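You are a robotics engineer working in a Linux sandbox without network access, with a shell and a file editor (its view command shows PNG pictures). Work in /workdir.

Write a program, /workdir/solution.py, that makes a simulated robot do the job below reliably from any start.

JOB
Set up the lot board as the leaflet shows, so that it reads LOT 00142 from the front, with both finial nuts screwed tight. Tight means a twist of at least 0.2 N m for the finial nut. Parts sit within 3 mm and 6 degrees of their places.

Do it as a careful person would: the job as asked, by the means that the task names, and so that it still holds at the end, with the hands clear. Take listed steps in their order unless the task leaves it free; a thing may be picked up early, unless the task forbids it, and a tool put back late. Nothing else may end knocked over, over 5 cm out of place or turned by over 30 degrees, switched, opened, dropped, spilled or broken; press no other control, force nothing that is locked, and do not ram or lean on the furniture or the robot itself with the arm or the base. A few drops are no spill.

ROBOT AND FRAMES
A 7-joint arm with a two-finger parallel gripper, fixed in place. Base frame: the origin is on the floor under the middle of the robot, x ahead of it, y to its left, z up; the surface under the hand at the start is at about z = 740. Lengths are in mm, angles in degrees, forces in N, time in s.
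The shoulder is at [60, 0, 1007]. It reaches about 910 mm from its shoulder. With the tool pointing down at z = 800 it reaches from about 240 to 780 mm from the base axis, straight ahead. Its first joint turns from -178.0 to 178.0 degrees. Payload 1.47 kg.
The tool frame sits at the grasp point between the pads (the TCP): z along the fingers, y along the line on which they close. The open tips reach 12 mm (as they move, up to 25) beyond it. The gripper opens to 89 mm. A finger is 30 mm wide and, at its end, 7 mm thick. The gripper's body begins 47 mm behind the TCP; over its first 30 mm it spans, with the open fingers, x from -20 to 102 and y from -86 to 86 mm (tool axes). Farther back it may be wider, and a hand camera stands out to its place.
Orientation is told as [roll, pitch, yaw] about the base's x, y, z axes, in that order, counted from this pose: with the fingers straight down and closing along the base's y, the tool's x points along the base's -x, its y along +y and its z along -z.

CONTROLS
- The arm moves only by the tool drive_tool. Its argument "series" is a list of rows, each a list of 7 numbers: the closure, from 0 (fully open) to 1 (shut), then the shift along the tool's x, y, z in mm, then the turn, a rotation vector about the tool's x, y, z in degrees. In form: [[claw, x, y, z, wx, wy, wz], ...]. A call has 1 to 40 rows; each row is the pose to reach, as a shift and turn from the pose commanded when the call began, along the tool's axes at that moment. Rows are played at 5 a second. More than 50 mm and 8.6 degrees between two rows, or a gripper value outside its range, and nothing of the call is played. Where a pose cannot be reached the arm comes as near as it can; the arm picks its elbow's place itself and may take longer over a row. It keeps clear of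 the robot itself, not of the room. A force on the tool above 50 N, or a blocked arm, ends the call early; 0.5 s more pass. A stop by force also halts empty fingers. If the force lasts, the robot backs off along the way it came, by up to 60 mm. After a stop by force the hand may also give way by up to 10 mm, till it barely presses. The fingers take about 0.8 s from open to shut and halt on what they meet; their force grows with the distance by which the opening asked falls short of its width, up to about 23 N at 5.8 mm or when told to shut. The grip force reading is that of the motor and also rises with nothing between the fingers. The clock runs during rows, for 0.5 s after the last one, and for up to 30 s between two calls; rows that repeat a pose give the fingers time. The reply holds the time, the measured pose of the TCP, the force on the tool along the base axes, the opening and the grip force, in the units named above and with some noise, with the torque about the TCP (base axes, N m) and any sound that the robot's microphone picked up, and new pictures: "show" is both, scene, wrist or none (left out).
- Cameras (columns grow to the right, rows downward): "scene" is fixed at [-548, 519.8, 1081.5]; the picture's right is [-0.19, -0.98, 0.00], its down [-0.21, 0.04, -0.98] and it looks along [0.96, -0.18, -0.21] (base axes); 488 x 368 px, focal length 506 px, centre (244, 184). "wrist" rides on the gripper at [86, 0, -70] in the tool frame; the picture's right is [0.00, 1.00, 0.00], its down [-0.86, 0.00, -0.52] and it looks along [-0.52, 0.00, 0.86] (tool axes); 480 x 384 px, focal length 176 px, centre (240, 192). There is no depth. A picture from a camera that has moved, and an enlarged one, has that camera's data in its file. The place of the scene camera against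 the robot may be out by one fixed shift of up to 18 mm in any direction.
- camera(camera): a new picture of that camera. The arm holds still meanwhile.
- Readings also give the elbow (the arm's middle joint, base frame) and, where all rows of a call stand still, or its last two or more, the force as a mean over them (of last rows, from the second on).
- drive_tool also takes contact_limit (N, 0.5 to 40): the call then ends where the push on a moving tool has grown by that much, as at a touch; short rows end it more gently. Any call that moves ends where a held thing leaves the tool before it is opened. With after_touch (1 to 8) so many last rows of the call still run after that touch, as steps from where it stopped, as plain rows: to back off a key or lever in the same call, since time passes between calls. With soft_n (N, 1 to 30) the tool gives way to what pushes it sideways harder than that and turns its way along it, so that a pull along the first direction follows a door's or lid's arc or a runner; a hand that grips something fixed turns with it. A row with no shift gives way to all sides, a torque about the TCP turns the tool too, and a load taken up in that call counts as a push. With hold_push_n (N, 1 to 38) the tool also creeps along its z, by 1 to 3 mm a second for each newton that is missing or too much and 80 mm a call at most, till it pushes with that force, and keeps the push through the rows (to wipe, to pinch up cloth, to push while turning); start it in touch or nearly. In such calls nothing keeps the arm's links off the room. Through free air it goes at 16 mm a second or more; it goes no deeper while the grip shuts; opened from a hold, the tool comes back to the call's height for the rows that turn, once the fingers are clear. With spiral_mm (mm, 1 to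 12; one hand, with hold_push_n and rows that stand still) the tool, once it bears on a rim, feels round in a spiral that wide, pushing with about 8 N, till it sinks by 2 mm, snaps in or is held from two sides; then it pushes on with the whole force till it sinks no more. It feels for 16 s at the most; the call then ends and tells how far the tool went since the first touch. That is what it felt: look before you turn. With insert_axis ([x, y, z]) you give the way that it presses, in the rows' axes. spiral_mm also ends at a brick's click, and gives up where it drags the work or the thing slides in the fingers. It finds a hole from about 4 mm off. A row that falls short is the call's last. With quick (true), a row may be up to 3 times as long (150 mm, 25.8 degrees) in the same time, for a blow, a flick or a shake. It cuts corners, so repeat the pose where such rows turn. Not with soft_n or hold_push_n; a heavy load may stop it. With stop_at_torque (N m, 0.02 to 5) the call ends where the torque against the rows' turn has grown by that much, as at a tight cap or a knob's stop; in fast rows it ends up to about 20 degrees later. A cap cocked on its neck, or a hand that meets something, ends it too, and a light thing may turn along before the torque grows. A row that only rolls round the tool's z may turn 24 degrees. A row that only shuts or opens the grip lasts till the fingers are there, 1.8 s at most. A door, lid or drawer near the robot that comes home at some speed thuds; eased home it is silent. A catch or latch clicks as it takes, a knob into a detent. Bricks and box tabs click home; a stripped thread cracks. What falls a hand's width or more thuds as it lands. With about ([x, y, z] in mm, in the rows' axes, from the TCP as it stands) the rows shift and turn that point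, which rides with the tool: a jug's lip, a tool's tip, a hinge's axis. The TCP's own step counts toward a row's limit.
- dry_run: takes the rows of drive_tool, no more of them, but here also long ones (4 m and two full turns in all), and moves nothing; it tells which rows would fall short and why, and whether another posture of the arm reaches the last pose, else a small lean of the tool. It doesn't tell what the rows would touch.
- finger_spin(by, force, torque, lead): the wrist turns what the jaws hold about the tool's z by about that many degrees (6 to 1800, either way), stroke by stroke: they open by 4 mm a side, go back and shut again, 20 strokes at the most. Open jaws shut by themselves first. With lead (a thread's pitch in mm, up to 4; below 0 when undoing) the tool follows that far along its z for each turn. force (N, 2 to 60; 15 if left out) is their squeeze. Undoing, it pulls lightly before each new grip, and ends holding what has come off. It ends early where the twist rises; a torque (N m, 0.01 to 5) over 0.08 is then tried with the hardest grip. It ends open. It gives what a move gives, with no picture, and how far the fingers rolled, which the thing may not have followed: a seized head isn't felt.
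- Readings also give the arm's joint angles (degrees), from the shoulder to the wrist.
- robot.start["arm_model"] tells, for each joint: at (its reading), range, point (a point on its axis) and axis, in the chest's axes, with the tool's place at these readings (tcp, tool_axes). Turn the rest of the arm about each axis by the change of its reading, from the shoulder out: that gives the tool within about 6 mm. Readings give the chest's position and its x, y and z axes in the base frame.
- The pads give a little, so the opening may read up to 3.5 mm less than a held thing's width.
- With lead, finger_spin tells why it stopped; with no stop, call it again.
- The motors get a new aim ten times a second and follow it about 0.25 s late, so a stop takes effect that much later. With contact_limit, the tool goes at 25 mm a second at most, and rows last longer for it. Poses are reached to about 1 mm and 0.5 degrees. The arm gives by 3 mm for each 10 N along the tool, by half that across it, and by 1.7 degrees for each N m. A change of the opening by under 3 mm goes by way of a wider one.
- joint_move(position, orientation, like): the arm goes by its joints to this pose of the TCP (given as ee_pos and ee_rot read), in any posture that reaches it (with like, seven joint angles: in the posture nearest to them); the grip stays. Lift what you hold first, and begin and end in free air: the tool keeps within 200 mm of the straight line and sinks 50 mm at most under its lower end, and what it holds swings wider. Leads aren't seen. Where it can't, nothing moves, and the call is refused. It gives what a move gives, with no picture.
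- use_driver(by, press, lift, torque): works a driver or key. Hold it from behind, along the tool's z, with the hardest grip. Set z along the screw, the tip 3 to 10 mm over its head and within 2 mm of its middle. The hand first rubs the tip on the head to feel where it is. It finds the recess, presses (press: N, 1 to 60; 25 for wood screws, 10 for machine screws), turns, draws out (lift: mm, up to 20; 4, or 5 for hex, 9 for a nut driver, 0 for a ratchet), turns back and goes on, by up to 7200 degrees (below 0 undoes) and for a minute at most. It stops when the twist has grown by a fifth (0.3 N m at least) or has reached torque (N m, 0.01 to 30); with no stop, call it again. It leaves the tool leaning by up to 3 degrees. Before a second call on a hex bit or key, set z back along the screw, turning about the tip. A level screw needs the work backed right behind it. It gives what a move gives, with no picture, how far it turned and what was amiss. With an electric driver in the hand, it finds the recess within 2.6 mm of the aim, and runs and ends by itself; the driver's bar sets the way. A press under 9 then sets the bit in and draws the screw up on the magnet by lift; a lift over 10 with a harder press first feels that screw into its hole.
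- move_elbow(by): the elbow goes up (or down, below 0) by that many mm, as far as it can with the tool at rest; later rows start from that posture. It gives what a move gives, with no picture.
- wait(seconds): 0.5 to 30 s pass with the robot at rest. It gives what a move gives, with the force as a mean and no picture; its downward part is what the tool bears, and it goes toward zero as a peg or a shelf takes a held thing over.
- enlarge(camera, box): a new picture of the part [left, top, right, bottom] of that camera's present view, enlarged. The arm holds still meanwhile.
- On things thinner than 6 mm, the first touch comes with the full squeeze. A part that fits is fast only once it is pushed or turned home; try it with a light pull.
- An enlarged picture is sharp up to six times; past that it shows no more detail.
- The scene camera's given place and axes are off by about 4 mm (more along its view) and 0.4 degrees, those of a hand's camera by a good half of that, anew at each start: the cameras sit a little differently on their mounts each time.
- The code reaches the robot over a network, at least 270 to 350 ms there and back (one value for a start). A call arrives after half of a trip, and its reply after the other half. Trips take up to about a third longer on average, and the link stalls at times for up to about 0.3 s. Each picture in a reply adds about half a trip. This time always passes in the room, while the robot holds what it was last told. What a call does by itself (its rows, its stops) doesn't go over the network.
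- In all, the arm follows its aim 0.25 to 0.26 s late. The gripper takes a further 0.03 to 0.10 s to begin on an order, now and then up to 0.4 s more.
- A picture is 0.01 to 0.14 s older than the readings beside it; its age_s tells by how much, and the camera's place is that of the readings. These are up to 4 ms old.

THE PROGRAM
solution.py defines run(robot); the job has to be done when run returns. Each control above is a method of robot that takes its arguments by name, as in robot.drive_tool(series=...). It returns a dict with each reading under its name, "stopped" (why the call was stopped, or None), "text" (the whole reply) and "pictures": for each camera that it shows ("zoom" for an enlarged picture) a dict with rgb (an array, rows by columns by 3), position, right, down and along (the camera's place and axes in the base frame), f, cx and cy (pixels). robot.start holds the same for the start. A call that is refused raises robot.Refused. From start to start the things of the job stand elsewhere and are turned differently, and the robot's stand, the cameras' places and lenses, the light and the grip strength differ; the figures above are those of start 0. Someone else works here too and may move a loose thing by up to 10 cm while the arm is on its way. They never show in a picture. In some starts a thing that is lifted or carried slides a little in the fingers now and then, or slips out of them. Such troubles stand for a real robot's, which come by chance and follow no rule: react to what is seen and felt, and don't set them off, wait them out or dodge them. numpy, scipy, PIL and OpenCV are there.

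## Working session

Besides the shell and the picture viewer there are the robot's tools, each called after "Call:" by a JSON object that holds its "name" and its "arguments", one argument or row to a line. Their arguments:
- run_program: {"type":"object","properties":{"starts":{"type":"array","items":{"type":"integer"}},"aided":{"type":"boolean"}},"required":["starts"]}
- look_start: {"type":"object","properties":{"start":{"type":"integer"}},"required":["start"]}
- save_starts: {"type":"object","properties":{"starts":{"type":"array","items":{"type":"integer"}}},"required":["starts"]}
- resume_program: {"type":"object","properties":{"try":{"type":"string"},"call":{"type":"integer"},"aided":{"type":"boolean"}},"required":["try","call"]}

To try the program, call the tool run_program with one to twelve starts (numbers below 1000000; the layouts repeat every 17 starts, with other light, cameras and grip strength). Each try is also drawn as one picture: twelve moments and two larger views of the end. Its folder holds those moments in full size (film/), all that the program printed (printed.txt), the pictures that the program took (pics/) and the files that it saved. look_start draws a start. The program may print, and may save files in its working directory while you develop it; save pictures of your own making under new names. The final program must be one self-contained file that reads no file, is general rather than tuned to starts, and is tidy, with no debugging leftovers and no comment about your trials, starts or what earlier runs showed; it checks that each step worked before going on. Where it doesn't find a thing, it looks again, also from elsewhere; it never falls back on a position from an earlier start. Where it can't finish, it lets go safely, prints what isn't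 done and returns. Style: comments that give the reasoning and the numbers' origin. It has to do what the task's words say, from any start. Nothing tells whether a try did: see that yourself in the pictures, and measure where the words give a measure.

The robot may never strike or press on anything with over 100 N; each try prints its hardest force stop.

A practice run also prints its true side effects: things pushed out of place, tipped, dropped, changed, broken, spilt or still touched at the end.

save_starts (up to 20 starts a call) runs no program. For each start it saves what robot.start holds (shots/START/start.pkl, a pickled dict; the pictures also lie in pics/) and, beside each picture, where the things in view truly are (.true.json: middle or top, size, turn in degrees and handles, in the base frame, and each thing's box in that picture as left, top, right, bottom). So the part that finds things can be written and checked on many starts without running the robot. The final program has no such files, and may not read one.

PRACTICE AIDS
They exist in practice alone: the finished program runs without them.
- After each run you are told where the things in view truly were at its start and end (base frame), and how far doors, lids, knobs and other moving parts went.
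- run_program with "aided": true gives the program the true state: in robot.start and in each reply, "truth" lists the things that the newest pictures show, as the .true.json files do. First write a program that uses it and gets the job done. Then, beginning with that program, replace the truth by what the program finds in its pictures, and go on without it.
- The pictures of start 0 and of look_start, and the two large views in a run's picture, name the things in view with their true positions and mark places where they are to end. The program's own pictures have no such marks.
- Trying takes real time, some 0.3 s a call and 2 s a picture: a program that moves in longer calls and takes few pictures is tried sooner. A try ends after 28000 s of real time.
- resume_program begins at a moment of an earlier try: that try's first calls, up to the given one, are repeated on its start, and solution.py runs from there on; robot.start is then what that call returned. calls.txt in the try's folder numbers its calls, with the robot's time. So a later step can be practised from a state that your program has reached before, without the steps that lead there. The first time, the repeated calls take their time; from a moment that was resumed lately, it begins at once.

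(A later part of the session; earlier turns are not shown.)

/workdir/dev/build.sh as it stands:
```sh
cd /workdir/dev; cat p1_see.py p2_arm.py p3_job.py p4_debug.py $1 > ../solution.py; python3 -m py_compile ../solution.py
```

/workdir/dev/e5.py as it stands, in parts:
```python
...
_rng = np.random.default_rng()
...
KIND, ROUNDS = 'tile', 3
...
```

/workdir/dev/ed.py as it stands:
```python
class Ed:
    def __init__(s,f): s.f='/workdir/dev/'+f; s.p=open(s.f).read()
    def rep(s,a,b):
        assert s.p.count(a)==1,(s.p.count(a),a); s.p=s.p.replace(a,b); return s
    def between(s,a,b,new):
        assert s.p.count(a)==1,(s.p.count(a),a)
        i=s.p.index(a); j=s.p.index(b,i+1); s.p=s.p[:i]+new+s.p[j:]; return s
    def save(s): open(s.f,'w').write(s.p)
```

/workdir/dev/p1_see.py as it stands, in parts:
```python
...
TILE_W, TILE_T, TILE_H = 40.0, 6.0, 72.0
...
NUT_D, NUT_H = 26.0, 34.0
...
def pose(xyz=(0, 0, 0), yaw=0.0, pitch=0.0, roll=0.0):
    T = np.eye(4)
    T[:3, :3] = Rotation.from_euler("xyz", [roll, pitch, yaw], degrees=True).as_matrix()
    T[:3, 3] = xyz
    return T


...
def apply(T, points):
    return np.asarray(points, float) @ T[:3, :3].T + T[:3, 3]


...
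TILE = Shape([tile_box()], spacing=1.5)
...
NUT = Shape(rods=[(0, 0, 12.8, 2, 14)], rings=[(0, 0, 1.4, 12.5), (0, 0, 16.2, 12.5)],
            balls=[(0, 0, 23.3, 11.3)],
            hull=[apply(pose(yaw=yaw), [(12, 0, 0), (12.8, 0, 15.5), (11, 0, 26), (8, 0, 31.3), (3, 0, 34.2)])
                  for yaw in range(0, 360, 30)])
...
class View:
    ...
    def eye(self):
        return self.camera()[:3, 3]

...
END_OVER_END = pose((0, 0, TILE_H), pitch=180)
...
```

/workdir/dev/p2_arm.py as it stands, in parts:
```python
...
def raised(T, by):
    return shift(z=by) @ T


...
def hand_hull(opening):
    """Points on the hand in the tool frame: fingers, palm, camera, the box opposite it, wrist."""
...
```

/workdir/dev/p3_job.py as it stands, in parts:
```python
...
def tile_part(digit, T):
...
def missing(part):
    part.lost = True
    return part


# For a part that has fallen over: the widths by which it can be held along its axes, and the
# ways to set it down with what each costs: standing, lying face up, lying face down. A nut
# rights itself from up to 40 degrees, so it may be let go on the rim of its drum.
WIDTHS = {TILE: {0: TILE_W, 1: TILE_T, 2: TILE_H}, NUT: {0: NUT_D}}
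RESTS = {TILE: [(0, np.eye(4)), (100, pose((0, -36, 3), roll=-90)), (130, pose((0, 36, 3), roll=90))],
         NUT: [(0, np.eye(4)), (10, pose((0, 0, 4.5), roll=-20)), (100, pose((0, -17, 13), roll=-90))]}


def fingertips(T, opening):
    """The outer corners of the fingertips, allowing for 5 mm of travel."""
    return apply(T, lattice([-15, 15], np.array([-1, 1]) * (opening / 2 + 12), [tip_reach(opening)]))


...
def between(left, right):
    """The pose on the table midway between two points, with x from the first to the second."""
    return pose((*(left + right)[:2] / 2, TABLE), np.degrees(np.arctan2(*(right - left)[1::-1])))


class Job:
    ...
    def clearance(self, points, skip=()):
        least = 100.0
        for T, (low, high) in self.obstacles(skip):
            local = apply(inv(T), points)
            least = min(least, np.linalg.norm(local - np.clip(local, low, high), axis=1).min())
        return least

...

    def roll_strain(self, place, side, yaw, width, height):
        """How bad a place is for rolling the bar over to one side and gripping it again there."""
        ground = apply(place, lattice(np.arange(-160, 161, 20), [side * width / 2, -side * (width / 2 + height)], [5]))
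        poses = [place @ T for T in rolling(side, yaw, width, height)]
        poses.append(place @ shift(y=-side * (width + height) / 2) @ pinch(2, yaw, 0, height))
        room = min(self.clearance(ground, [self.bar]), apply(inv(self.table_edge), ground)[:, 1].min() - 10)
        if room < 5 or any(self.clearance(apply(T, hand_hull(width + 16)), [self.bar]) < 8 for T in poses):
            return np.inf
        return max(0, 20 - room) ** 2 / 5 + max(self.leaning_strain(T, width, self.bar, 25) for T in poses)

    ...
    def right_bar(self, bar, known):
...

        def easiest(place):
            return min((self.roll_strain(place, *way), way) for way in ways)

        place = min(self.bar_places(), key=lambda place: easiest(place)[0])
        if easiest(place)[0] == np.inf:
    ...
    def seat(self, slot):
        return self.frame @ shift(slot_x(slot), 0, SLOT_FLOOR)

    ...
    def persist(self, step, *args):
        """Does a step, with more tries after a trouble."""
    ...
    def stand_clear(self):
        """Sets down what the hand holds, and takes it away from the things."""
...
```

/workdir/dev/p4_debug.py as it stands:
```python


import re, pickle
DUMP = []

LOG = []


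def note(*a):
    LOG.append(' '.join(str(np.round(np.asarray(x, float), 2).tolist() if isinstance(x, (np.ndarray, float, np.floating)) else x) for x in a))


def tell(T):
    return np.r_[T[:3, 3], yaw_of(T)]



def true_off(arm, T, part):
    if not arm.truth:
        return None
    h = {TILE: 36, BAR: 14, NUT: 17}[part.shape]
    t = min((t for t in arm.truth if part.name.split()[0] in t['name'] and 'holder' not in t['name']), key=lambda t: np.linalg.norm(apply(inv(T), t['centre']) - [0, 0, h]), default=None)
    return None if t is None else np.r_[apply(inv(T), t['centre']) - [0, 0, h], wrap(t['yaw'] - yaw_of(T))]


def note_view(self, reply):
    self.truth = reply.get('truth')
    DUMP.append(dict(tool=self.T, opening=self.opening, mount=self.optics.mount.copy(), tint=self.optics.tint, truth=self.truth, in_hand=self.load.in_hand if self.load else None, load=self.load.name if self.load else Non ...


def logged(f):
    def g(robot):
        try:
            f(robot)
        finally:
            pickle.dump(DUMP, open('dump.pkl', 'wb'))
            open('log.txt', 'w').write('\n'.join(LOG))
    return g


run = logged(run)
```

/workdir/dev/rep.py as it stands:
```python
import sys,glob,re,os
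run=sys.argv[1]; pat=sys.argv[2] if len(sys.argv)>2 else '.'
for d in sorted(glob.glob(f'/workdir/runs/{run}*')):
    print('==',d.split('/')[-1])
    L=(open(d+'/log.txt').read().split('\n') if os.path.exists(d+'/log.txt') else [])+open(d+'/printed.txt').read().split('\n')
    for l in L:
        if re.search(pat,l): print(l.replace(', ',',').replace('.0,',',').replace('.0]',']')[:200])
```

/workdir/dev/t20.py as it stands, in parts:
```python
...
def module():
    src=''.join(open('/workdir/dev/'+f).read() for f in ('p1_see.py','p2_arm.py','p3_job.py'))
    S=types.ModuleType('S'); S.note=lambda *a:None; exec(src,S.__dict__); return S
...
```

```bash
cd /workdir; python3 dev/rep.py 044_start136 '.' | tail -22 | cut -c1-220; python3 dev/rep.py 044_start134 'right|  move|out|TROUBLE|STOP|DROP|examine' | cut -c1-200;  python3 dev/rep.py 044_start139 'spin|TROUBLE|STOP|DROP|pressed|spiral' | cut -c1-250 | tail -22
```

```text
  frame [365.38,341.48,740,-50.35] 0.85 [-1.31,0.47,0.08]
  true None
  aim False [[0.22,0.36],[0.24,0.38]]
  lowered 24.2 [[0.14,-0.37],[0.01,-0.48]] [1.1,-0.1,0.1] [0.01,-0.02,0]
  pressed -0.1 [0.6,-0.6,0.9]
 holder [120.12,544.89,740,120.33] 0.75 [('7',-57),('4',55)]
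ink 0.24 False
  grip tile 4 52.5 -1.0 1.35 100.0 roll -33.46 -87.72
stand up [36.8,8.7,76,116.7,-26.6,70.8,124.4] 440.16
  measure tile 4 [92.1,592.46,746,-59.67] 1.0 1.0 [-0.21,-0.16,0] true None
  last look 0.83 [0.5,-0.08]
  gripped 6.0 [-0.34,0.26,-0.7,-0.4,-0,0.13] [0.1,0.4,0.2]
STOP stopped in row 19: the held thing left the tool; the commanded pose is now the measured one [395.2,310.5,970.3,-50.5] 0.2 317.1
DROP 317.1 [395.2,310.5,970.3,-50.5]
TROUBLE the tile 4 slipped out of the fingers [395.2,310.5,970.3,-50.5] 317.1
  measure tile 4 [400.69,299.07,764,-50.35] 0.87 0.0 [5.18,0.12,-0] true None
  patches [357,387,560]
  loose [365.51,369.77,799.41] [0.01,-0.01,1] 0.93 1.0
  examine tile 4 [365.51,369.77,799.41] [0.01,-0.01,1] true None
  face [1.04,1.16]
Trying again: the tile 4 slipped out of the fingers.
Stopped: the tile 4 has fallen where it can't be gripped. Not done: tile 4 in slot 4,tile 2 in slot 5,reading the number,the header bar,the left finial nut,the right finial nut.
== 044_start134
TROUBLE the tile 0 has moved [725.8,-0.7,840.1,-37.79] 98.4
STOP stopped in row 6: the held thing left the tool; the commanded pose is now the measured one [334.7,207.7,950,118.1] 0.0 507.9
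DROP 507.9 [334.7,207.7,950,118.1]
TROUBLE the header bar slipped out of the fingers [334.7,207.7,950,118.1] 507.9
  examine header bar [389.92,231.78,754.67] [0,0,1] true None
  right 180 740.0 inf 87.7 [589.48,-1.17,740,-45]
  move [0,0,26.5] 22.0 16.0 23.86
  examine header bar [590.26,-1.61,754.76] [0,-0.02,-1] true None
  right 180 740.0 inf 87.7 [589.48,-1.17,740,-45]
  move [0,0,26.5] 22.0 16.0 15.62
  examine header bar [590.22,-1.23,753.49] [0,-0.02,1] true None
  right 180 740.0 inf 87.7 [589.48,-1.17,740,-45]
  move [0,0,26.5] 22.0 16.0 15.43
  examine header bar [589.1,0,755.17] [0,0.02,1] true None
  right 180 740.0 84.28 87.7 [589.48,-1.17,740,-45]
  out [-0.3,0.1,1] [-16.2,21.5,-8.9,136,94.6,53.1,-61.6]
  examine header bar [572.94,-17.17,751.99] [0.01,1,0.01] true None
  right 90 740.0 98.21 85.76 [589.48,-1.17,740,-45]
  out [-0.1,-0.5,-0.6] [-29.4,20.7,2,136.9,90.8,50.5,-62.3]
  examine header bar [553.76,-36.68,754.63] [0,0,1] true None
Trying again: the header bar slipped out of the fingers.
  pressed -0.2 [-0.1,-0.3,1]
  pressed 0.0 [0.2,-1.3,0.7]
  pressed -0.1 [-0.7,-0.2,1]
  pressed -0.2 [0.5,0.5,0.7]
  pressed -0.3 [0.8,0.5,0.6]
  spin ['mean force: [-0.01,0.01,-0.17]','ft_torque: [-0.02,0.01,0]','fingers rolled: 720.0','strokes: 5'] [249.7,469.3,897.5,138.8] 40.3 611.8
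  spin ['mean force: [-0.1,0.19,0.09]','ft_torque: [0,0.02,-0.01]','fingers rolled: 720.0','strokes: 5'] [248.6,470,896.8,138.3] 39.1 661.6
  spin ['mean force: [0.04,-0.08,0]','ft_torque: [-0.02,-0.01,-0.01]','fingers rolled: 720.0','strokes: 5'] [249.4,469.7,892.9,138.3] 40.4 711.1
  spin ['mean force: [-0.29,-0.02,-0.1]','ft_torque: [0.02,-0.03,0.04]','fingers rolled: 720.0','strokes: 5'] [248.8,469.2,895,140] 39.4 765.7
  spin ['mean force: [-0.2,0.25,-0.22]','ft_torque: [-0.04,-0.01,-0.01]','fingers rolled: 521.0','strokes: 7'] [249.6,469.2,896.6,-20.5] 40.1 831.8
  spin ['mean force: [0.19,0.07,-0.2]','ft_torque: [0.01,-0.01,0.01]','fingers rolled: 720.0','strokes: 9'] [247.2,469.2,895.4,159.9] 38.7 898.9
  pressed -0.1 [-0.4,0,0.3]
  spin ['mean force: [0.07,0.02,0.06]','ft_torque: [0.03,-0.02,-0.01]','fingers rolled: 694.0','strokes: 6','stopped: the twist at the wrist rose to the torque asked for'] [247.2,469.3,896.6,-113.4] 3
  pressed -0.2 [-0.2,-1.5,0.4]
STOP stopped in row 3: it sank and bears again,or is held from two sides; the commanded pose is now the measured one [461.4,283.1,898.8,-41.1] 25.8 1056.6
  spiral 5.6 [0.6,1.5,-0.1] stopped in row 3: it sank and bears again,or is held from two sides; the commanded pose is now the measured one
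  spin ['mean force: [0.01,-0.05,0.03]','ft_torque: [0.02,0.01,-0.02]','fingers rolled: 720.0','strokes: 5'] [462,282.9,898.7,139] 39.3 1100.8
  spin ['mean force: [0.13,-0.06,0.01]','ft_torque: [0.01,0,0]','fingers rolled: 720.0','strokes: 5'] [461.3,283.5,896.4,138.9] 40.6 1150.6
  spin ['mean force: [0,-0.21,-0.1]','ft_torque: [0.01,-0.04,0]','fingers rolled: 720.0','strokes: 5'] [461.7,283.1,895,138.7] 38.8 1200.7
  spin ['mean force: [-0.16,-0.17,0.12]','ft_torque: [0.03,-0.02,0.03]','fingers rolled: 720.0','strokes: 8'] [461.6,282,894.4,-41.6] 40.1 1277.3
  spin ['mean force: [0.09,-0.29,-0.1]','ft_torque: [0.01,-0.02,0.04]','fingers rolled: 303.0','strokes: 4','stopped: the twist at the wrist rose to the torque asked for'] [461,282.1,896.2,-165.1] 39.
  pressed -0.3 [0.6,0.1,-0.4]
```

View /workdir/runs/044_start136/film.png

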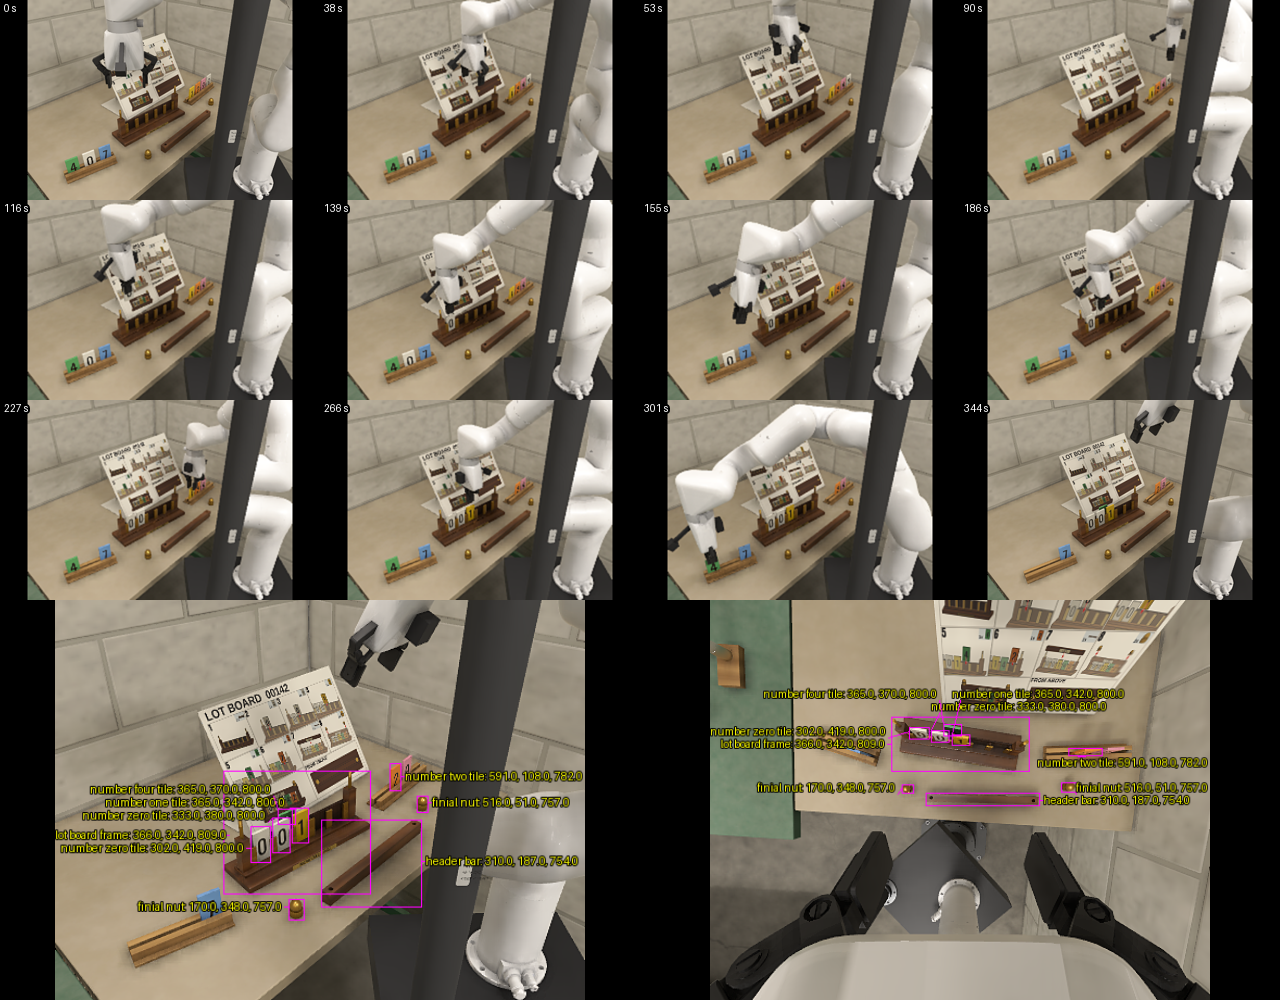

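```bash
cd /workdir/dev && python3 - <<'E'
from ed import Ed
e=Ed('p3_job.py')
e.between('''# For a part that has fallen over''','''def fingertips''','''# For a part that has fallen over: the widths by which it can be held along its axes, and the
# ways to set it down with what each costs: standing, lying face up, lying face down, and at
# worst on another edge. A nut rights itself from up to 40 degrees, so it may be let go on
# the rim of its drum.
WIDTHS = {TILE: {0: TILE_W, 1: TILE_T, 2: TILE_H}, NUT: {0: NUT_D}}
RESTS = {TILE: [(0, np.eye(4)), (100, pose((0, -36, 3), roll=-90)), (130, pose((0, 36, 3), roll=90)),
                (160, pose((-36, 0, 20), pitch=90)), (160, pose((36, 0, 20), pitch=-90)), (250, END_OVER_END)],
         NUT: [(0, np.eye(4)), (10, pose((0, 0, 4.5), roll=-20)), (100, pose((0, -17, 13), roll=-90))]}


''')
e.rep('''    def roll_strain(self, place, side, yaw, width, height):''','''    def roll_strain(self, place, spare, side, yaw, width, height):''')
e.rep('''        if room < 5 or any(self.clearance(apply(T, hand_hull(width + 16)), [self.bar]) < 8 for T in poses):''','''        if room < spare or any(self.clearance(apply(T, hand_hull(width + 16)), [self.bar]) < spare + 3 for T in poses):''')
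e.rep('''        def easiest(place):
            return min((self.roll_strain(place, *way), way) for way in ways)
''','''        def easiest(place):
            # A new place needs 3 mm more, as the bar won't come to lie exactly there.
            return min((self.roll_strain(place, 2 if place is here else 5, *way), way) for way in ways)
''')
e.save()
E
cat e5.py
```

```text
# practice harness: picks a part and lets go of it in mid-carry, again and again
_rng = np.random.default_rng()


def drop(self, spot):
    arm, part = self.arm, self.arm.load
    goal = self.frame @ spot @ inv(part.in_hand)
    up = at_height(arm.T, self.safe_height(arm.T))
    arm.free_line(up)
    path = arm.swing_path(at_height(goal, self.safe_height(goal)))
    k = max(1, int(_rng.uniform(0.15, 1.0) * len(path)))
    if k > 3:
        arm.follow(path[:k - 3])
    rest = [within_reach(T) for T in path[max(0, k - 3):k + 3]]
    wide = 1 - (arm.opening + 8) / FULL_OPENING
    rows = [[float(1 if i < 2 else wide), *map(float, six_of(inv(arm.T) @ T))] for i, T in enumerate(rest)]
    arm.ask(self.robot.drive_tool, series=rows)
    arm.claw, arm.load = wide, None
    part.T, part.lost = arm.T @ part.in_hand, True
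    note('FORCED', part.name, k, len(path), tell(part.T), arm.reply['time_s'])


def trial(robot):
    job = Job(robot)
    job.persist(job.survey)
    job.persist(job.calibrate)
    try:
        for n in range(ROUNDS + 1):
            if KIND == 'nut':
                x = STUD_X * (-1) ** n
                spot = pose((x, 0, POST_TOP + BAR_H), 180 * (x < 0))
                job.bar_on = True
                job.nut = job.nut or job.nuts[0]
                job.persist(job.fetch_nut, x, spot)
            elif KIND == 'bar':
                spot = shift(z=POST_TOP)
                job.persist(job.fetch_bar, spot)
            else:
                slot = int(robot.start['ee_pos'][0]) % 5
                spot = shift(slot_x(slot), 0, SLOT_FLOOR)
                job.persist(job.fetch_tile, slot)
            note('HELD', job.arm.reply['time_s'])
            if n < ROUNDS and job.arm.load:
                drop(job, spot)
        print('all rounds done')
    except GiveUp as why:
        print('gave up in round', n, why)
    job.stand_clear()


run = logged(trial)
KIND, ROUNDS = 'tile', 3


def persist(self, step, *args):
    for _ in range(4):
        try:
            if self.arm.load and self.arm.load.lost:
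                self.put_back()
            return step(*args)
        except Trouble as why:
            note('TROUBLE', why, tell(self.arm.T), self.arm.reply['time_s'])
    raise GiveUp("three times")


Job.persist = persist
```

```bash
cd /workdir && cat > dev/e8.py <<'E'


def trial(robot):
    job = Job(robot)
    job.filled = {0, 1, 2}
    job.persist(job.survey)
    job.persist(job.calibrate)
    job.tile = missing(tile_part("4", raised(job.seat(3), 150)))
    job.tile.in_hand = np.eye(4)
    try:
        job.persist(job.set_tile, 3)
        print('done')
    except GiveUp as why:
        print('gave up', why)
    job.stand_clear()


run = logged(trial)
E
sh dev/build.sh e8.py; grep -n " 31[0-9]\.\| 32[0-9]\." runs/044_start136/calls.txt
```

```text
139:139 310.5 s drive_tool
140:140 312.4 s drive_tool
141:141 317.1 s drive_tool
142:142 319.5 s drive_tool
143:143 321.4 s drive_tool
144:144 321.8 s enlarge
145:145 323.9 s drive_tool
146:146 324.3 s enlarge
147:147 327.4 s drive_tool
148:148 327.8 s enlarge
```

Call:
{"name": "resume_program", "arguments": {
  "try": "044_start136",
  "call": 142
}}

```text
start 136: the program crashed; ended at 320 s after 0 calls; force stops 0; side effects: none; picture: runs/045_start136/film.png
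truly, at the start (base frame, mm): lot board frame middle [366.0, 342.0, 809.0], turned -50.0 degrees; number zero tile middle [120.0, 545.0, 782.0], turned -60.0 degrees; number zero tile middle [678.0, 37.0, 782.0], turned -39.0 degrees; number one tile middle [547.0, 143.0, 782.0], turned -39.0 degrees; number four tile middle [92.0, 593.0, 782.0], turned -60.0 degrees; number two tile middle [591.0, 108.0, 782.0], turned -39.0 degrees; header bar middle [310.0, 187.0, 754.0], turned 137.0 degrees; finial nut middle [170.0, 348.0, 757.0], turned 166.0 degrees; finial nut middle [516.0, 51.0, 757.0], turned 148.0 degrees; number seven tile middle [149.0, 496.0, 782.0], turned -60.0 degrees; tile holder middle [120.0, 545.0, 752.0], turned -60.0 degrees
truly, at the end (base frame, mm): lot board frame middle [366.0, 342.0, 809.0], turned -50.0 degrees; number zero tile middle [333.0, 380.0, 800.0], turned -50.0 degrees; number zero tile middle [302.0, 419.0, 800.0], turned -50.0 degrees; number one tile middle [365.0, 342.0, 800.0], turned -50.0 degrees; number four tile middle [365.0, 370.0, 800.0], turned -52.0 degrees; number two tile middle [591.0, 108.0, 782.0], turned -39.0 degrees; header bar middle [310.0, 187.0, 754.0], turned 137.0 degrees; finial nut middle [170.0, 348.0, 757.0], turned 166.0 degrees; finial nut middle [516.0, 51.0, 757.0], turned 148.0 degrees; leaflet middle [610.0, 371.0, 873.0], turned -43.0 degrees; number seven tile middle [149.0, 496.0, 782.0], turned -60.0 degrees; tile holder middle [612.0, 90.0, 752.0], turned -39.0 degrees; number nine tile middle [634.0, 72.0, 782.0], turned -39.0 degrees; tile holder middle [120.0, 545.0, 752.0], turned -60.0 degrees
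Traceback (most recent call last):
  File "solution.py", line 2214, in g
    f(robot)
    ~^^^^^^^
  File "solution.py", line 2225, in trial
    job = Job(robot)
  File "solution.py", line 1163, in __init__
    self.arm.learn_camera()
    ~~~~~~~~~~~~~~~~~~~~~^^
  File "solution.py", line 1036, in learn_camera
    picture = self.robot.start["pictures"]["wrist"]
              ~~~~~~~~~~~~~~~~~~~~~~~~~~~~^^^^^^^^^
KeyError: 'wrist'
```

```bash
cd /workdir && sed -i 's/^    job = Job(robot)/    robot.start = {**robot.wait(seconds=0.5), "pictures": robot.camera(camera="wrist")["pictures"]}\n    job = Job(robot)/' dev/e8.py && sh dev/build.sh e8.py
```

```text
(no output)
```

Call:
{"name": "resume_program", "arguments": {
  "try": "044_start136",
  "call": 142
}}

```text
start 136: the program ran to its end; ended at 542 s after 97 calls; force stops 0; side effects: none; picture: runs/046_start136/film.png
truly, at the start (base frame, mm): lot board frame middle [366.0, 342.0, 809.0], turned -50.0 degrees; number zero tile middle [120.0, 545.0, 782.0], turned -60.0 degrees; number zero tile middle [678.0, 37.0, 782.0], turned -39.0 degrees; number one tile middle [547.0, 143.0, 782.0], turned -39.0 degrees; number four tile middle [92.0, 593.0, 782.0], turned -60.0 degrees; number two tile middle [591.0, 108.0, 782.0], turned -39.0 degrees; header bar middle [310.0, 187.0, 754.0], turned 137.0 degrees; finial nut middle [170.0, 348.0, 757.0], turned 166.0 degrees; finial nut middle [516.0, 51.0, 757.0], turned 148.0 degrees; number seven tile middle [149.0, 496.0, 782.0], turned -60.0 degrees; tile holder middle [120.0, 545.0, 752.0], turned -60.0 degrees
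truly, at the end (base frame, mm): lot board frame middle [366.0, 342.0, 809.0], turned -50.0 degrees; number zero tile middle [333.0, 380.0, 800.0], turned -50.0 degrees; number zero tile middle [302.0, 419.0, 800.0], turned -50.0 degrees; number one tile middle [365.0, 342.0, 800.0], turned -50.0 degrees; number four tile middle [398.0, 303.0, 800.0], turned -50.0 degrees; number two tile middle [591.0, 108.0, 782.0], turned -39.0 degrees; header bar middle [310.0, 187.0, 754.0], turned 137.0 degrees; finial nut middle [170.0, 348.0, 757.0], turned 166.0 degrees; finial nut middle [516.0, 51.0, 757.0], turned 148.0 degrees
done
```

```bash
cd /workdir && python3 dev/rep.py 046 '.' | tail -32 | grep -v spot | cut -c1-220; sed -i "s/^KIND, ROUNDS = .*/KIND, ROUNDS = 'tile', 3/" dev/e5.py; python3 - <<'E'
import sys; sys.path.insert(0,'/workdir/dev')
from ed import Ed
e=Ed('e5.py')
e.rep('''    job.persist(job.calibrate)
    try:
''','''    job.persist(job.calibrate)
    slot = 1 + int(robot.start['ee_pos'][0]) % 4
    try:
        for k in range(slot if KIND == 'tile' else 0):
            job.persist(job.set_tile, k)
''')
e.rep("                slot = int(robot.start['ee_pos'][0]) % 5\n","")
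e.rep("    k = max(1, int(_rng.uniform(0.15, 1.0) * len(path)))","    k = max(1, int(_rng.uniform(0.3, 1.0) * len(path)))")
e.rep("        print('all rounds done')","        if KIND == 'tile':\n            job.persist(job.set_tile, slot)\n        print('all rounds done')")
e.save()
E
sh dev/build.sh e5.py
```

```text
calibrate 0 [365.47,340.98,740,-50.8] 0.82 [1.09,-1.09,-2.14,0,-0.19,0.12] 0.76 8
  measure tile 4 [394.07,307.02,764,-50.8] 0.74 0.0 [-5.61,0.7,-0] true None
  patches [357,391,568]
  loose [366.04,370,799.4] [0.01,-0.01,1] 0.81 0.97
  examine tile 4 [366.04,370,799.4] [0.01,-0.01,1] true None
  face [0.9,0.98]
  tip 268.6 40.0 leans [15.02,15.02] lying 0.0 roll 12.06 -43.69 end [362.33,552.54,822.32,-75] 512.07 [2.54]
  gripped 40.3 [-0.01,-0.11,-0.5,-0.26,-0.2,0.24] [0.3,0.4,0]
  joints [46.1,2.8,4.8,134.6,-7.9,28.4,19.5] true None
  joints [50.7,33.8,9.3,98.9,9.7,37.8,-54.2] [0.14,-0.72,0.06,0.1,0.1,-0] 40.3 [-0.1,1.6,-0.1]
  patches [367,553,1008]
  loose [365.4,541.1,775.88] [0,0.01,1] 0.63 0.98
  examine tile 4 [365.4,541.1,775.88] [0,0.01,1] true None
  face [0.41,0.21]
  grip tile 4 56.15 -0.94 8.99 28.05 roll 45.8 92.79
  measure tile 4 [364.73,540.43,740,14.82] 1.0 1.0 [-0.82,-0.48,0] true None
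  last look 0.92 [0.06,0.64]
  gripped 5.8 [-0.11,-0.06,0.65,-0,-0.2,-0.26] [-0.8,-0.1,-0.4]
  frame [366.49,341.57,740,-50.75] 0.89 [0.2,1.17,0.05]
  true None
  aim False [[-0.13,0.62],[-0.07,0.67]]
  lowered 24.2 [[0.14,-0.09],[0,-0.2]] [-2.2,0.8,-0.5] [0,0.05,0.06]
  pressed -0.2 [-0.8,0.3,-0.5]
done
```

Call:
{"name": "run_program", "arguments": {
  "starts": [80,81,82,83,84,85,86,87,88,89],
  "aided": true
}}

```text
start 80: the program ran to its end; ended at 891 s after 409 calls; force stops 0; side effects: none; picture: runs/047_start80/film.png
truly, at the start (base frame, mm): lot board frame middle [408.0, 355.0, 809.0], turned -41.0 degrees; number zero tile middle [225.0, 579.0, 782.0], turned -35.0 degrees; number zero tile middle [690.0, 94.0, 782.0], turned -50.0 degrees; number one tile middle [582.0, 222.0, 782.0], turned -50.0 degrees; number four tile middle [179.0, 611.0, 782.0], turned -35.0 degrees; number two tile middle [618.0, 179.0, 782.0], turned -50.0 degrees; header bar middle [387.0, 216.0, 754.0], turned -43.0 degrees; finial nut middle [156.0, 458.0, 757.0], turned 59.0 degrees; finial nut middle [587.0, 102.0, 757.0], turned 132.0 degrees; number nine tile middle [654.0, 136.0, 782.0], turned -50.0 degrees; tile holder middle [636.0, 158.0, 752.0], turned -50.0 degrees; leaflet middle [652.0, 429.0, 873.0], turned -29.0 degrees
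truly, at the end (base frame, mm): lot board frame middle [408.0, 355.0, 809.0], turned -41.0 degrees; number zero tile middle [322.0, 406.0, 794.0], turned -30.0 degrees; number zero tile middle [333.0, 420.0, 800.0], turned -42.0 degrees; number one tile middle [582.0, 222.0, 782.0], turned -50.0 degrees; number four tile middle [179.0, 611.0, 782.0], turned -35.0 degrees; number two tile middle [618.0, 179.0, 782.0], turned -50.0 degrees; header bar middle [387.0, 216.0, 754.0], turned -43.0 degrees; finial nut middle [156.0, 458.0, 757.0], turned 59.0 degrees; finial nut middle [587.0, 102.0, 757.0], turned 132.0 degrees
gave up in round 3 the tile 0 has fallen where it can't be gripped

start 81: the program ran to its end; ended at 235 s after 99 calls; force stops 0; side effects: none; picture: runs/047_start81/film.png
truly, at the start (base frame, mm): lot board frame middle [444.0, 278.0, 809.0], turned 147.0 degrees; number zero tile middle [270.0, 548.0, 782.0], turned -33.0 degrees; number zero tile middle [711.0, -67.0, 782.0], turned -64.0 degrees; number one tile middle [636.0, 83.0, 782.0], turned -64.0 degrees; number four tile middle [223.0, 579.0, 782.0], turned -33.0 degrees; number two tile middle [661.0, 33.0, 782.0], turned -64.0 degrees; header bar middle [370.0, 119.0, 754.0], turned -40.0 degrees; finial nut middle [193.0, 320.0, 757.0], turned -129.0 degrees; finial nut middle [513.0, -41.0, 757.0], turned 109.0 degrees; leaflet middle [590.0, 411.0, 873.0], turned -46.0 degrees; number nine tile middle [686.0, -17.0, 782.0], turned -64.0 degrees; tile holder middle [674.0, 8.0, 752.0], turned -64.0 degrees
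truly, at the end (base frame, mm): lot board frame middle [444.0, 278.0, 809.0], turned 147.0 degrees; number zero tile middle [516.0, 314.0, 748.0], turned 55.0 degrees; number zero tile middle [528.0, 223.0, 800.0], turned 147.0 degrees; number one tile middle [636.0, 83.0, 782.0], turned -64.0 degrees; number four tile middle [223.0, 578.0, 782.0], turned -33.0 degrees; number two tile middle [661.0, 33.0, 782.0], turned -64.0 degrees; header bar middle [370.0, 119.0, 754.0], turned -40.0 degrees; finial nut middle [193.0, 320.0, 757.0], turned -129.0 degrees; finial nut middle [513.0, -41.0, 757.0], turned 109.0 degrees
gave up in round 1 the tile 0 has fallen where it can't be gripped

start 82: the program ran to its end; ended at 704 s after 335 calls; force stops 0; side effects: none; picture: runs/047_start82/film.png
truly, at the start (base frame, mm): lot board frame middle [408.0, 433.0, 809.0], turned -52.0 degrees; number zero tile middle [200.0, 628.0, 782.0], turned -62.0 degrees; number zero tile middle [692.0, 107.0, 782.0], turned -65.0 degrees; number one tile middle [621.0, 259.0, 782.0], turned -65.0 degrees; number four tile middle [174.0, 677.0, 782.0], turned -62.0 degrees; number two tile middle [644.0, 209.0, 782.0], turned -65.0 degrees; header bar middle [347.0, 322.0, 754.0], turned 129.0 degrees; finial nut middle [148.0, 522.0, 757.0], turned 111.0 degrees; number seven tile middle [227.0, 578.0, 782.0], turned -62.0 degrees; tile holder middle [200.0, 628.0, 752.0], turned -62.0 degrees
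truly, at the end (base frame, mm): lot board frame middle [408.0, 433.0, 809.0], turned -52.0 degrees; number zero tile middle [377.0, 472.0, 800.0], turned -51.0 degrees; number zero tile middle [346.0, 511.0, 800.0], turned -52.0 degrees; number one tile middle [407.0, 433.0, 800.0], turned -52.0 degrees; number four tile middle [174.0, 677.0, 782.0], turned -62.0 degrees; number two tile middle [644.0, 208.0, 782.0], turned -65.0 degrees; header bar middle [347.0, 322.0, 754.0], turned 129.0 degrees; finial nut middle [148.0, 522.0, 757.0], turned 111.0 degrees; finial nut middle [476.0, 140.0, 757.0], turned 62.0 degrees
all rounds done

start 83: the program ran to its end; ended at 274 s after 118 calls; force stops 0; side effects: none; picture: runs/047_start83/film.png
truly, at the start (base frame, mm): lot board frame middle [440.0, 326.0, 809.0], turned -36.0 degrees; number zero tile middle [179.0, 481.0, 782.0], turned -28.0 degrees; number zero tile middle [727.0, -2.0, 782.0], turned -37.0 degrees; number one tile middle [593.0, 100.0, 782.0], turned -37.0 degrees; number four tile middle [129.0, 507.0, 782.0], turned -28.0 degrees; number two tile middle [637.0, 66.0, 782.0], turned -37.0 degrees; header bar middle [334.0, 209.0, 754.0], turned -62.0 degrees; finial nut middle [138.0, 321.0, 757.0], turned 149.0 degrees; finial nut middle [447.0, 31.0, 757.0], turned 165.0 degrees; number seven tile middle [229.0, 455.0, 782.0], turned -28.0 degrees; tile holder middle [179.0, 481.0, 752.0], turned -28.0 degrees
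truly, at the end (base frame, mm): lot board frame middle [440.0, 326.0, 809.0], turned -36.0 degrees; number zero tile middle [399.0, 355.0, 800.0], turned -36.0 degrees; number zero tile middle [359.0, 384.0, 800.0], turned -36.0 degrees; number one tile middle [441.0, 326.0, 800.0], turned -36.0 degrees; number four tile middle [129.0, 505.0, 782.0], turned -27.0 degrees; number two tile middle [637.0, 66.0, 782.0], turned -37.0 degrees; header bar middle [334.0, 209.0, 754.0], turned -62.0 degrees; finial nut middle [138.0, 321.0, 757.0], turned 149.0 degrees; finial nut middle [447.0, 31.0, 757.0], turned 165.0 degrees
all rounds done

start 84: the program ran to its end; ended at 1438 s after 613 calls; force stops 0; side effects: none; picture: runs/047_start84/film.png
truly, at the start (base frame, mm): lot board frame middle [355.0, 469.0, 809.0], turned 132.0 degrees; number zero tile middle [172.0, 674.0, 782.0], turned -53.0 degrees; number zero tile middle [703.0, 216.0, 782.0], turned -15.0 degrees; number one tile middle [541.0, 260.0, 782.0], turned -15.0 degrees; number four tile middle [139.0, 719.0, 782.0], turned -53.0 degrees; number two tile middle [595.0, 245.0, 782.0], turned -15.0 degrees; header bar middle [267.0, 367.0, 754.0], turned -48.0 degrees; finial nut middle [97.0, 528.0, 757.0], turned 120.0 degrees; finial nut middle [482.0, 304.0, 757.0], turned 135.0 degrees; number nine tile middle [649.0, 231.0, 782.0], turned -15.0 degrees; tile holder middle [622.0, 238.0, 752.0], turned -15.0 degrees
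truly, at the end (base frame, mm): lot board frame middle [355.0, 469.0, 809.0], turned 132.0 degrees; number zero tile middle [388.0, 432.0, 800.0], turned 132.0 degrees; number zero tile middle [422.0, 395.0, 800.0], turned 132.0 degrees; number one tile middle [355.0, 469.0, 800.0], turned 132.0 degrees; number four tile middle [322.0, 505.0, 800.0], turned 132.0 degrees; number two tile middle [288.0, 543.0, 800.0], turned 132.0 degrees; header bar middle [267.0, 367.0, 754.0], turned -48.0 degrees; finial nut middle [97.0, 528.0, 757.0], turned 120.0 degrees; finial nut middle [482.0, 304.0, 757.0], turned 135.0 degrees
all rounds done

start 85: the program ran to its end; ended at 1671 s after 711 calls; force stops 0; side effects: none; picture: runs/047_start85/film.png
truly, at the start (base frame, mm): lot board frame middle [366.0, 342.0, 809.0], turned -50.0 degrees; number zero tile middle [120.0, 545.0, 782.0], turned -60.0 degrees; number zero tile middle [678.0, 37.0, 782.0], turned -39.0 degrees; number one tile middle [547.0, 143.0, 782.0], turned -39.0 degrees; number four tile middle [92.0, 593.0, 782.0], turned -60.0 degrees; number two tile middle [591.0, 108.0, 782.0], turned -39.0 degrees; header bar middle [310.0, 187.0, 754.0], turned 137.0 degrees; finial nut middle [170.0, 348.0, 757.0], turned 166.0 degrees; finial nut middle [516.0, 51.0, 757.0], turned 148.0 degrees; number nine tile middle [634.0, 73.0, 782.0], turned -39.0 degrees; tile holder middle [613.0, 90.0, 752.0], turned -39.0 degrees
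truly, at the end (base frame, mm): lot board frame middle [374.0, 351.0, 809.0], turned -54.0 degrees; number zero tile middle [345.0, 390.0, 800.0], turned -54.0 degrees; number zero tile middle [316.0, 432.0, 800.0], turned -54.0 degrees; number one tile middle [297.0, 391.0, 762.0], turned 14.0 degrees; number four tile middle [92.0, 594.0, 782.0], turned -59.0 degrees; number two tile middle [591.0, 108.0, 782.0], turned -39.0 degrees; header bar middle [305.0, 181.0, 754.0], turned 140.0 degrees; finial nut middle [170.0, 348.0, 757.0], turned 166.0 degrees; finial nut middle [516.0, 51.0, 757.0], turned 148.0 degrees
gave up in round 3 three times

start 86: the program ran to its end; ended at 427 s after 187 calls; force stops 0; side effects: none; picture: runs/047_start86/film.png
truly, at the start (base frame, mm): lot board frame middle [386.0, 422.0, 809.0], turned 157.0 degrees; number zero tile middle [161.0, 600.0, 782.0], turned -7.0 degrees; number zero tile middle [671.0, 118.0, 782.0], turned -73.0 degrees; number one tile middle [623.0, 279.0, 782.0], turned -73.0 degrees; number four tile middle [106.0, 607.0, 782.0], turned -7.0 degrees; number two tile middle [639.0, 225.0, 782.0], turned -73.0 degrees; header bar middle [390.0, 121.0, 754.0], turned -47.0 degrees; finial nut middle [148.0, 450.0, 757.0], turned 75.0 degrees; finial nut middle [447.0, 188.0, 757.0], turned 158.0 degrees; number seven tile middle [217.0, 593.0, 782.0], turned -7.0 degrees; tile holder middle [161.0, 600.0, 752.0], turned -7.0 degrees
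truly, at the end (base frame, mm): lot board frame middle [386.0, 422.0, 809.0], turned 157.0 degrees; number zero tile middle [432.0, 402.0, 800.0], turned 157.0 degrees; number zero tile middle [478.0, 382.0, 800.0], turned 157.0 degrees; number one tile middle [385.0, 422.0, 800.0], turned 157.0 degrees; number four tile middle [340.0, 441.0, 800.0], turned 157.0 degrees; number two tile middle [504.0, 467.0, 743.0], turned -143.0 degrees; header bar middle [390.0, 121.0, 754.0], turned -47.0 degrees; finial nut middle [148.0, 450.0, 757.0], turned 75.0 degrees; finial nut middle [447.0, 188.0, 757.0], turned 158.0 degrees
gave up in round 1 the tile 2 has fallen where it can't be gripped

start 87: the program ran to its end; ended at 526 s after 236 calls; force stops 0; side effects: none; picture: runs/047_start87/film.png
truly, at the start (base frame, mm): lot board frame middle [370.0, 277.0, 809.0], turned 66.0 degrees; number zero tile middle [225.0, 536.0, 782.0], turned -33.0 degrees; number zero tile middle [621.0, 56.0, 782.0], turned -43.0 degrees; number one tile middle [498.0, 170.0, 782.0], turned -43.0 degrees; number four tile middle [178.0, 567.0, 782.0], turned -33.0 degrees; number two tile middle [539.0, 132.0, 782.0], turned -43.0 degrees; header bar middle [521.0, -50.0, 754.0], turned -39.0 degrees; finial nut middle [205.0, 443.0, 757.0], turned -106.0 degrees; finial nut middle [487.0, 78.0, 757.0], turned 55.0 degrees; leaflet middle [619.0, 454.0, 873.0], turned -40.0 degrees; number nine tile middle [580.0, 94.0, 782.0], turned -43.0 degrees; tile holder middle [560.0, 113.0, 752.0], turned -43.0 degrees; number seven tile middle [272.0, 506.0, 782.0], turned -33.0 degrees; tile holder middle [225.0, 536.0, 752.0], turned -33.0 degrees
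truly, at the end (base frame, mm): lot board frame middle [370.0, 277.0, 809.0], turned 66.0 degrees; number zero tile middle [349.0, 232.0, 800.0], turned 66.0 degrees; number zero tile middle [329.0, 186.0, 800.0], turned 66.0 degrees; number one tile middle [370.0, 278.0, 800.0], turned 66.0 degrees; number four tile middle [390.0, 323.0, 800.0], turned 66.0 degrees; number two tile middle [135.0, 386.0, 776.0], turned 150.0 degrees; header bar middle [521.0, -50.0, 754.0], turned -39.0 degrees; finial nut middle [205.0, 443.0, 757.0], turned -106.0 degrees; finial nut middle [487.0, 78.0, 757.0], turned 55.0 degrees
gave up in round 1 the tile 2 has fallen where it can't be gripped

start 88: the program ran to its end; ended at 676 s after 310 calls; force stops 0; side effects: none; picture: runs/047_start88/film.png
truly, at the start (base frame, mm): lot board frame middle [356.0, 376.0, 809.0], turned -41.0 degrees; number zero tile middle [291.0, 623.0, 782.0], turned -49.0 degrees; number zero tile middle [657.0, 129.0, 782.0], turned -26.0 degrees; number one tile middle [505.0, 202.0, 782.0], turned -26.0 degrees; number four tile middle [255.0, 666.0, 782.0], turned -49.0 degrees; number two tile middle [556.0, 178.0, 782.0], turned -26.0 degrees; header bar middle [276.0, 279.0, 754.0], turned -52.0 degrees; finial nut middle [111.0, 414.0, 757.0], turned 115.0 degrees; finial nut middle [470.0, 90.0, 757.0], turned 137.0 degrees; number nine tile middle [606.0, 154.0, 782.0], turned -26.0 degrees; tile holder middle [581.0, 166.0, 752.0], turned -26.0 degrees
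truly, at the end (base frame, mm): lot board frame middle [356.0, 376.0, 809.0], turned -41.0 degrees; number zero tile middle [318.0, 409.0, 800.0], turned -41.0 degrees; number zero tile middle [281.0, 441.0, 800.0], turned -41.0 degrees; number one tile middle [387.0, 384.0, 792.0], turned -8.0 degrees; number four tile middle [255.0, 666.0, 782.0], turned -49.0 degrees; number two tile middle [556.0, 179.0, 782.0], turned -26.0 degrees; header bar middle [274.0, 278.0, 754.0], turned -53.0 degrees; finial nut middle [111.0, 414.0, 757.0], turned 115.0 degrees; finial nut middle [469.0, 90.0, 757.0], turned 137.0 degrees
gave up in round 2 the tile 1 has fallen where it can't be gripped

start 89: the program ran to its end; ended at 581 s after 259 calls; force stops 0; side effects: none; picture: runs/047_start89/film.png
truly, at the start (base frame, mm): lot board frame middle [465.0, 274.0, 809.0], turned -46.0 degrees; number zero tile middle [300.0, 553.0, 782.0], turned -56.0 degrees; number zero tile middle [754.0, -49.0, 782.0], turned -34.0 degrees; number one tile middle [615.0, 46.0, 782.0], turned -34.0 degrees; number four tile middle [269.0, 599.0, 782.0], turned -56.0 degrees; number two tile middle [662.0, 15.0, 782.0], turned -34.0 degrees; header bar middle [388.0, 155.0, 754.0], turned 153.0 degrees; finial nut middle [186.0, 375.0, 757.0], turned 150.0 degrees; finial nut middle [500.0, -49.0, 757.0], turned 170.0 degrees; leaflet middle [589.0, 386.0, 873.0], turned -46.0 degrees; number seven tile middle [332.0, 506.0, 782.0], turned -56.0 degrees; tile holder middle [685.0, -1.0, 752.0], turned -34.0 degrees
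truly, at the end (base frame, mm): lot board frame middle [465.0, 274.0, 809.0], turned -46.0 degrees; number zero tile middle [430.0, 310.0, 800.0], turned -46.0 degrees; number zero tile middle [395.0, 345.0, 800.0], turned -46.0 degrees; number one tile middle [465.0, 274.0, 800.0], turned -46.0 degrees; number four tile middle [417.0, 428.0, 768.0], turned 134.0 degrees; number two tile middle [661.0, 14.0, 782.0], turned -34.0 degrees; header bar middle [388.0, 155.0, 754.0], turned 153.0 degrees; finial nut middle [186.0, 375.0, 757.0], turned 150.0 degrees; finial nut middle [500.0, -49.0, 757.0], turned 170.0 degrees
gave up in round 1 three times
```

```bash
cd /workdir && for r in 025 029 033 034 035 036 037 038 039 044; do n=$(ls -d runs/${r}_* 2>/dev/null| wc -l); echo "$r n=$n: $(grep -h 'TROUBLE.*slipped' runs/${r}_*/log.txt 2>/dev/null | sed 's/TROUBLE the //; s/ slipped.*//' | sort | uniq -c | tr '\n' ' ')"; done; for s in 80 81 83 85 86 87 88 89; do echo == $s; python3 dev/rep.py 047_start$s 'tip |TROUBLE|STOP|FORCED|HELD|examine|face|DROP' | cut -c1-200 | tail -22; done
```

```text
025 n=6:       1 finial nut 
029 n=6:       1 header bar 
033 n=12:       2 finial nut 
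034 n=12:       1 finial nut 
035 n=3:       1 finial nut 
036 n=3: 
037 n=4: 
038 n=12:       1 finial nut 
039 n=12:       3 finial nut       3 header bar 
044 n=12:       1 header bar       1 tile 4 
== 80
FORCED tile 0 6 10 [367.17,391.55,915.9,-41.2] 182.5
  examine tile 0 [324.83,470.49,793.08] [0,-0,1] true [0.18,-0.51,-1.08,-179.95]
  face [1.05,0.52]
  tip -17.73 40.0 leans [15.02,15.02] lying 0.0 roll 8.48 0.78 end [157.39,384.29,790.82,-105] 389.23 [0.01]
  examine tile 0 [152.83,373.97,775.29] [0,0.01,1] true [-1.13,-0.32,0.71,179.7]
  face [0.84,0.5]
HELD 290.0
FORCED tile 0 5 9 [361.84,389.98,915.5,-40.8] 295.1
  examine tile 0 [248.88,364.42,742.59] [0.01,1,-0] true [-0.17,0.41,-0.57,-118.55]
  face [0.02,0.02,0.35]
  tip 182.75 72.0 leans [45.01,45.01] lying -1.0 roll 93.12 -151.66 end [164.67,349.65,764.72,45] 469.29 [170.61,8.04]
  examine tile 0 [151.67,336.32,742.62] [-0,1,-0.01] true [-0.72,0.38,0.24,157.95]
  face [0.35,0,0]
  tip -0.28 40.0 leans [30.01,60] lying 0.0 roll -56.07 84.07 end [203.98,376.53,805.87,165] 370.14 [6.16]
  examine tile 0 [229.86,369.17,775.48] [0,-0,1] true [-0.13,-0.18,0.52,0.34]
  face [0.04,0.03,0.81,0.46]
HELD 515.7
FORCED tile 0 21 27 [365.6,386.09,914.99,-38.13] 524.0
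TROUBLE the tile 0 isn't to be seen [498.4,79.9,1047.3,-120.13] 652.5
TROUBLE the tile 0 isn't to be seen [474.8,103.3,1046.6,-149.82] 770.6
TROUBLE the tile 0 isn't to be seen [471.6,117.5,1045.5,-165.16] 875.4
  face [-0.01,0.12,0.21,0.22]
== 81
== 047_start81
HELD 181.2
FORCED tile 0 32 41 [480.79,268.43,914.2,156.5] 191.7
  examine tile 0 [515.69,313.18,747.83] [-0.04,0.99,-0.11] true [-0.86,0.16,0.2,-19.69]
  face [0,0.01,0.35]
== 83
== 047_start83
HELD 240.8
FORCED tile 1 10 11 [441.32,324.43,913.9,-35.5] 247.2
  face [0.95,0.43]
HELD 254.1
HELD 254.1
HELD 254.1
== 85
  examine tile 1 [172.73,430.72,743.11] [0.03,1,-0.01] true [-0.86,-0.09,-0.56,75.89]
  face [0.02,0,0.35]
  tip 122.29 40.0 leans [0.81,0.81] lying -1.0 roll -94.67 97.53 end [297.23,573.51,764.95,150] 544.66 [1.16,3.15]
STOP stopped in row 6: the held thing left the tool; the commanded pose is now the measured one [190.9,428.3,922.3,-12.1] 0.0 1268.5
DROP 1268.5 [190.9,428.3,922.3,-12.1]
TROUBLE the tile 1 slipped out of the fingers [190.9,428.3,922.3,-12.1] 1268.5
  examine tile 1 [197.47,398.38,743.89] [0.01,1,0.02] true [0.3,-0.91,0.5,-24.41]
  face [0.35,0.01,0.04]
  tip 85.06 40.0 leans [30.01,60] lying 0.0 roll -118.27 73.65 end [70.52,445.6,769.88,-165] 375.37 [4.06]
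  examine tile 1 [95.93,452.76,776.1] [-0,-0,1] true [0.21,-0.14,-0.1,-1.16]
  face [0.02,0.01,0.69,0.29]
HELD 1396.4
FORCED tile 1 28 36 [355.17,349.44,914.5,-43.1] 1406.3
  examine tile 1 [304.78,374.2,766.59] [-0.97,0.19,0.12] true [-8.74,-1.77,1.99,-92.3]
  face [0.03,0.03,0.28,0.09]
  tip 277.34 72.0 leans [16.55,26.24] lying 0.0 roll -158.54 -67.54 end [299.92,578.2,771.81,-45] 601.32 [4.82]
STOP stopped in row 2: the held thing left the tool; the commanded pose is now the measured one [285.3,359.8,785.9,37.75] 39.5 1460.9
DROP 1463.0 [285.8,360.1,812.5,37.15]
TROUBLE the tile 1 slipped out of the fingers [285.8,360.1,812.5,37.15] 1463.0
TROUBLE the tile 1 isn't to be seen [508.4,95.2,1046,-105] 1539.5
TROUBLE the tile 1 isn't to be seen [493.5,101.5,1046.2,-119.87] 1602.1
TROUBLE the tile 1 isn't to be seen [562.2,43.1,1046.8,-149.87] 1665.4
== 86
== 047_start86
HELD 398.1
FORCED tile 2 11 30 [499.5,368.23,912.6,-131.7] 404.3
  examine tile 2 [504.32,465.81,742.87] [-0.05,1,0] true [-0.46,0.1,1.15,84.88]
  face [0.2,0.9,0.35]
== 87
== 047_start87
HELD 393.1
FORCED tile 2 20 25 [413.24,364.87,915.1,64.5] 401.3
  examine tile 2 [431.53,343.53,792.8] [0,-0.01,1] true [0.66,-0.1,-0.8,-0.62]
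  face [0.03,0.17,0.85,0.33]
  tip -2.23 40.0 leans [15.02,15.02] lying 0.0 roll 77.14 18.22 end [143.64,401.2,790.82,-120] 399.5 [0.26]
  examine tile 2 [328.37,149.52,788.4] [0.01,0.01,1] true [35.82,7.47,11.28,-11.33]
  face [0.11,0.3,0.12,0.27]
== 88
  face [0.05,0.04,0.35]
  tip 176.49 72.0 leans [15.02,5.43] lying -1.0 roll -21.25 48.49 end [491.84,26.36,761.09,135] 341.85 [2.94,203.22]
STOP stopped in row 21: the held thing left the tool; the commanded pose is now the measured one [491.5,34.8,951.2,138.91] 0.1 290.8
DROP 290.8 [491.5,34.8,951.2,138.91]
TROUBLE the tile 1 slipped out of the fingers [491.5,34.8,951.2,138.91] 290.8
  examine tile 1 [516.19,108.71,743.25] [-0,1,0.01] true [0.04,-0.26,0.34,-154.28]
  face [0,0.03,0.35]
  tip 129.0 72.0 leans [15.02,15.02] lying -1.0 roll -13.44 65.07 end [153.49,534.29,762.72,-165] 443.14 [1.41,0.48]
  examine tile 1 [157.96,535.11,742.54] [0.02,1,-0.01] true [0.02,0.47,0.12,-109.29]
  face [0.03,-0,0.35]
  tip 58.59 40.0 leans [30.01,60] lying 0.0 roll 154.19 -101.64 end [563.28,331.41,781.87,-45] 615.8 [28.65]
  examine tile 1 [545.14,349.68,775.92] [-0,0,1] true [-0.13,-0.33,0.08,-1.4]
  face [0.55,0.21]
HELD 484.5
FORCED tile 1 17 21 [355.79,375.9,915.3,-41.74] 492.0
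TROUBLE the tile 1 isn't to be seen [453.2,267.4,948.8,-75.14] 564.0
  examine tile 1 [390.8,365.39,788.46] [0.02,-0.02,1] true [14.97,-8.26,3.15,-168.32]
  face [-0.25,0.61]
  tip 532.29 40.0 leans [30.01,30.01] lying 0.0 roll 175.72 50.24 end [148.23,513.14,792.07,-150] 378.3 [1.37]
TROUBLE the tile 1 was in the fingers' way [404.2,384.3,820.5,52.2] 631.1
  examine tile 1 [389.88,383.85,789.51] [-0.13,0.39,0.91] true [-3.14,0.3,2.14,9.46]
  face [0.01,0,0,0.01]
== 89
== 047_start89
HELD 311.7
FORCED tile 4 11 19 [489.14,303.71,914.1,-47.7] 318.2
TROUBLE the tile 4 isn't to be seen [552.8,-66.4,1046.5,-119.97] 383.9
TROUBLE the tile 4 isn't to be seen [562.4,-94.2,1048.5,-150.14] 447.7
TROUBLE the tile 4 isn't to be seen [558.5,-78.4,1045.1,-164.81] 510.6
TROUBLE the tile 4 isn't to be seen [556.7,-79.1,1044.7,-164.74] 574.1
```

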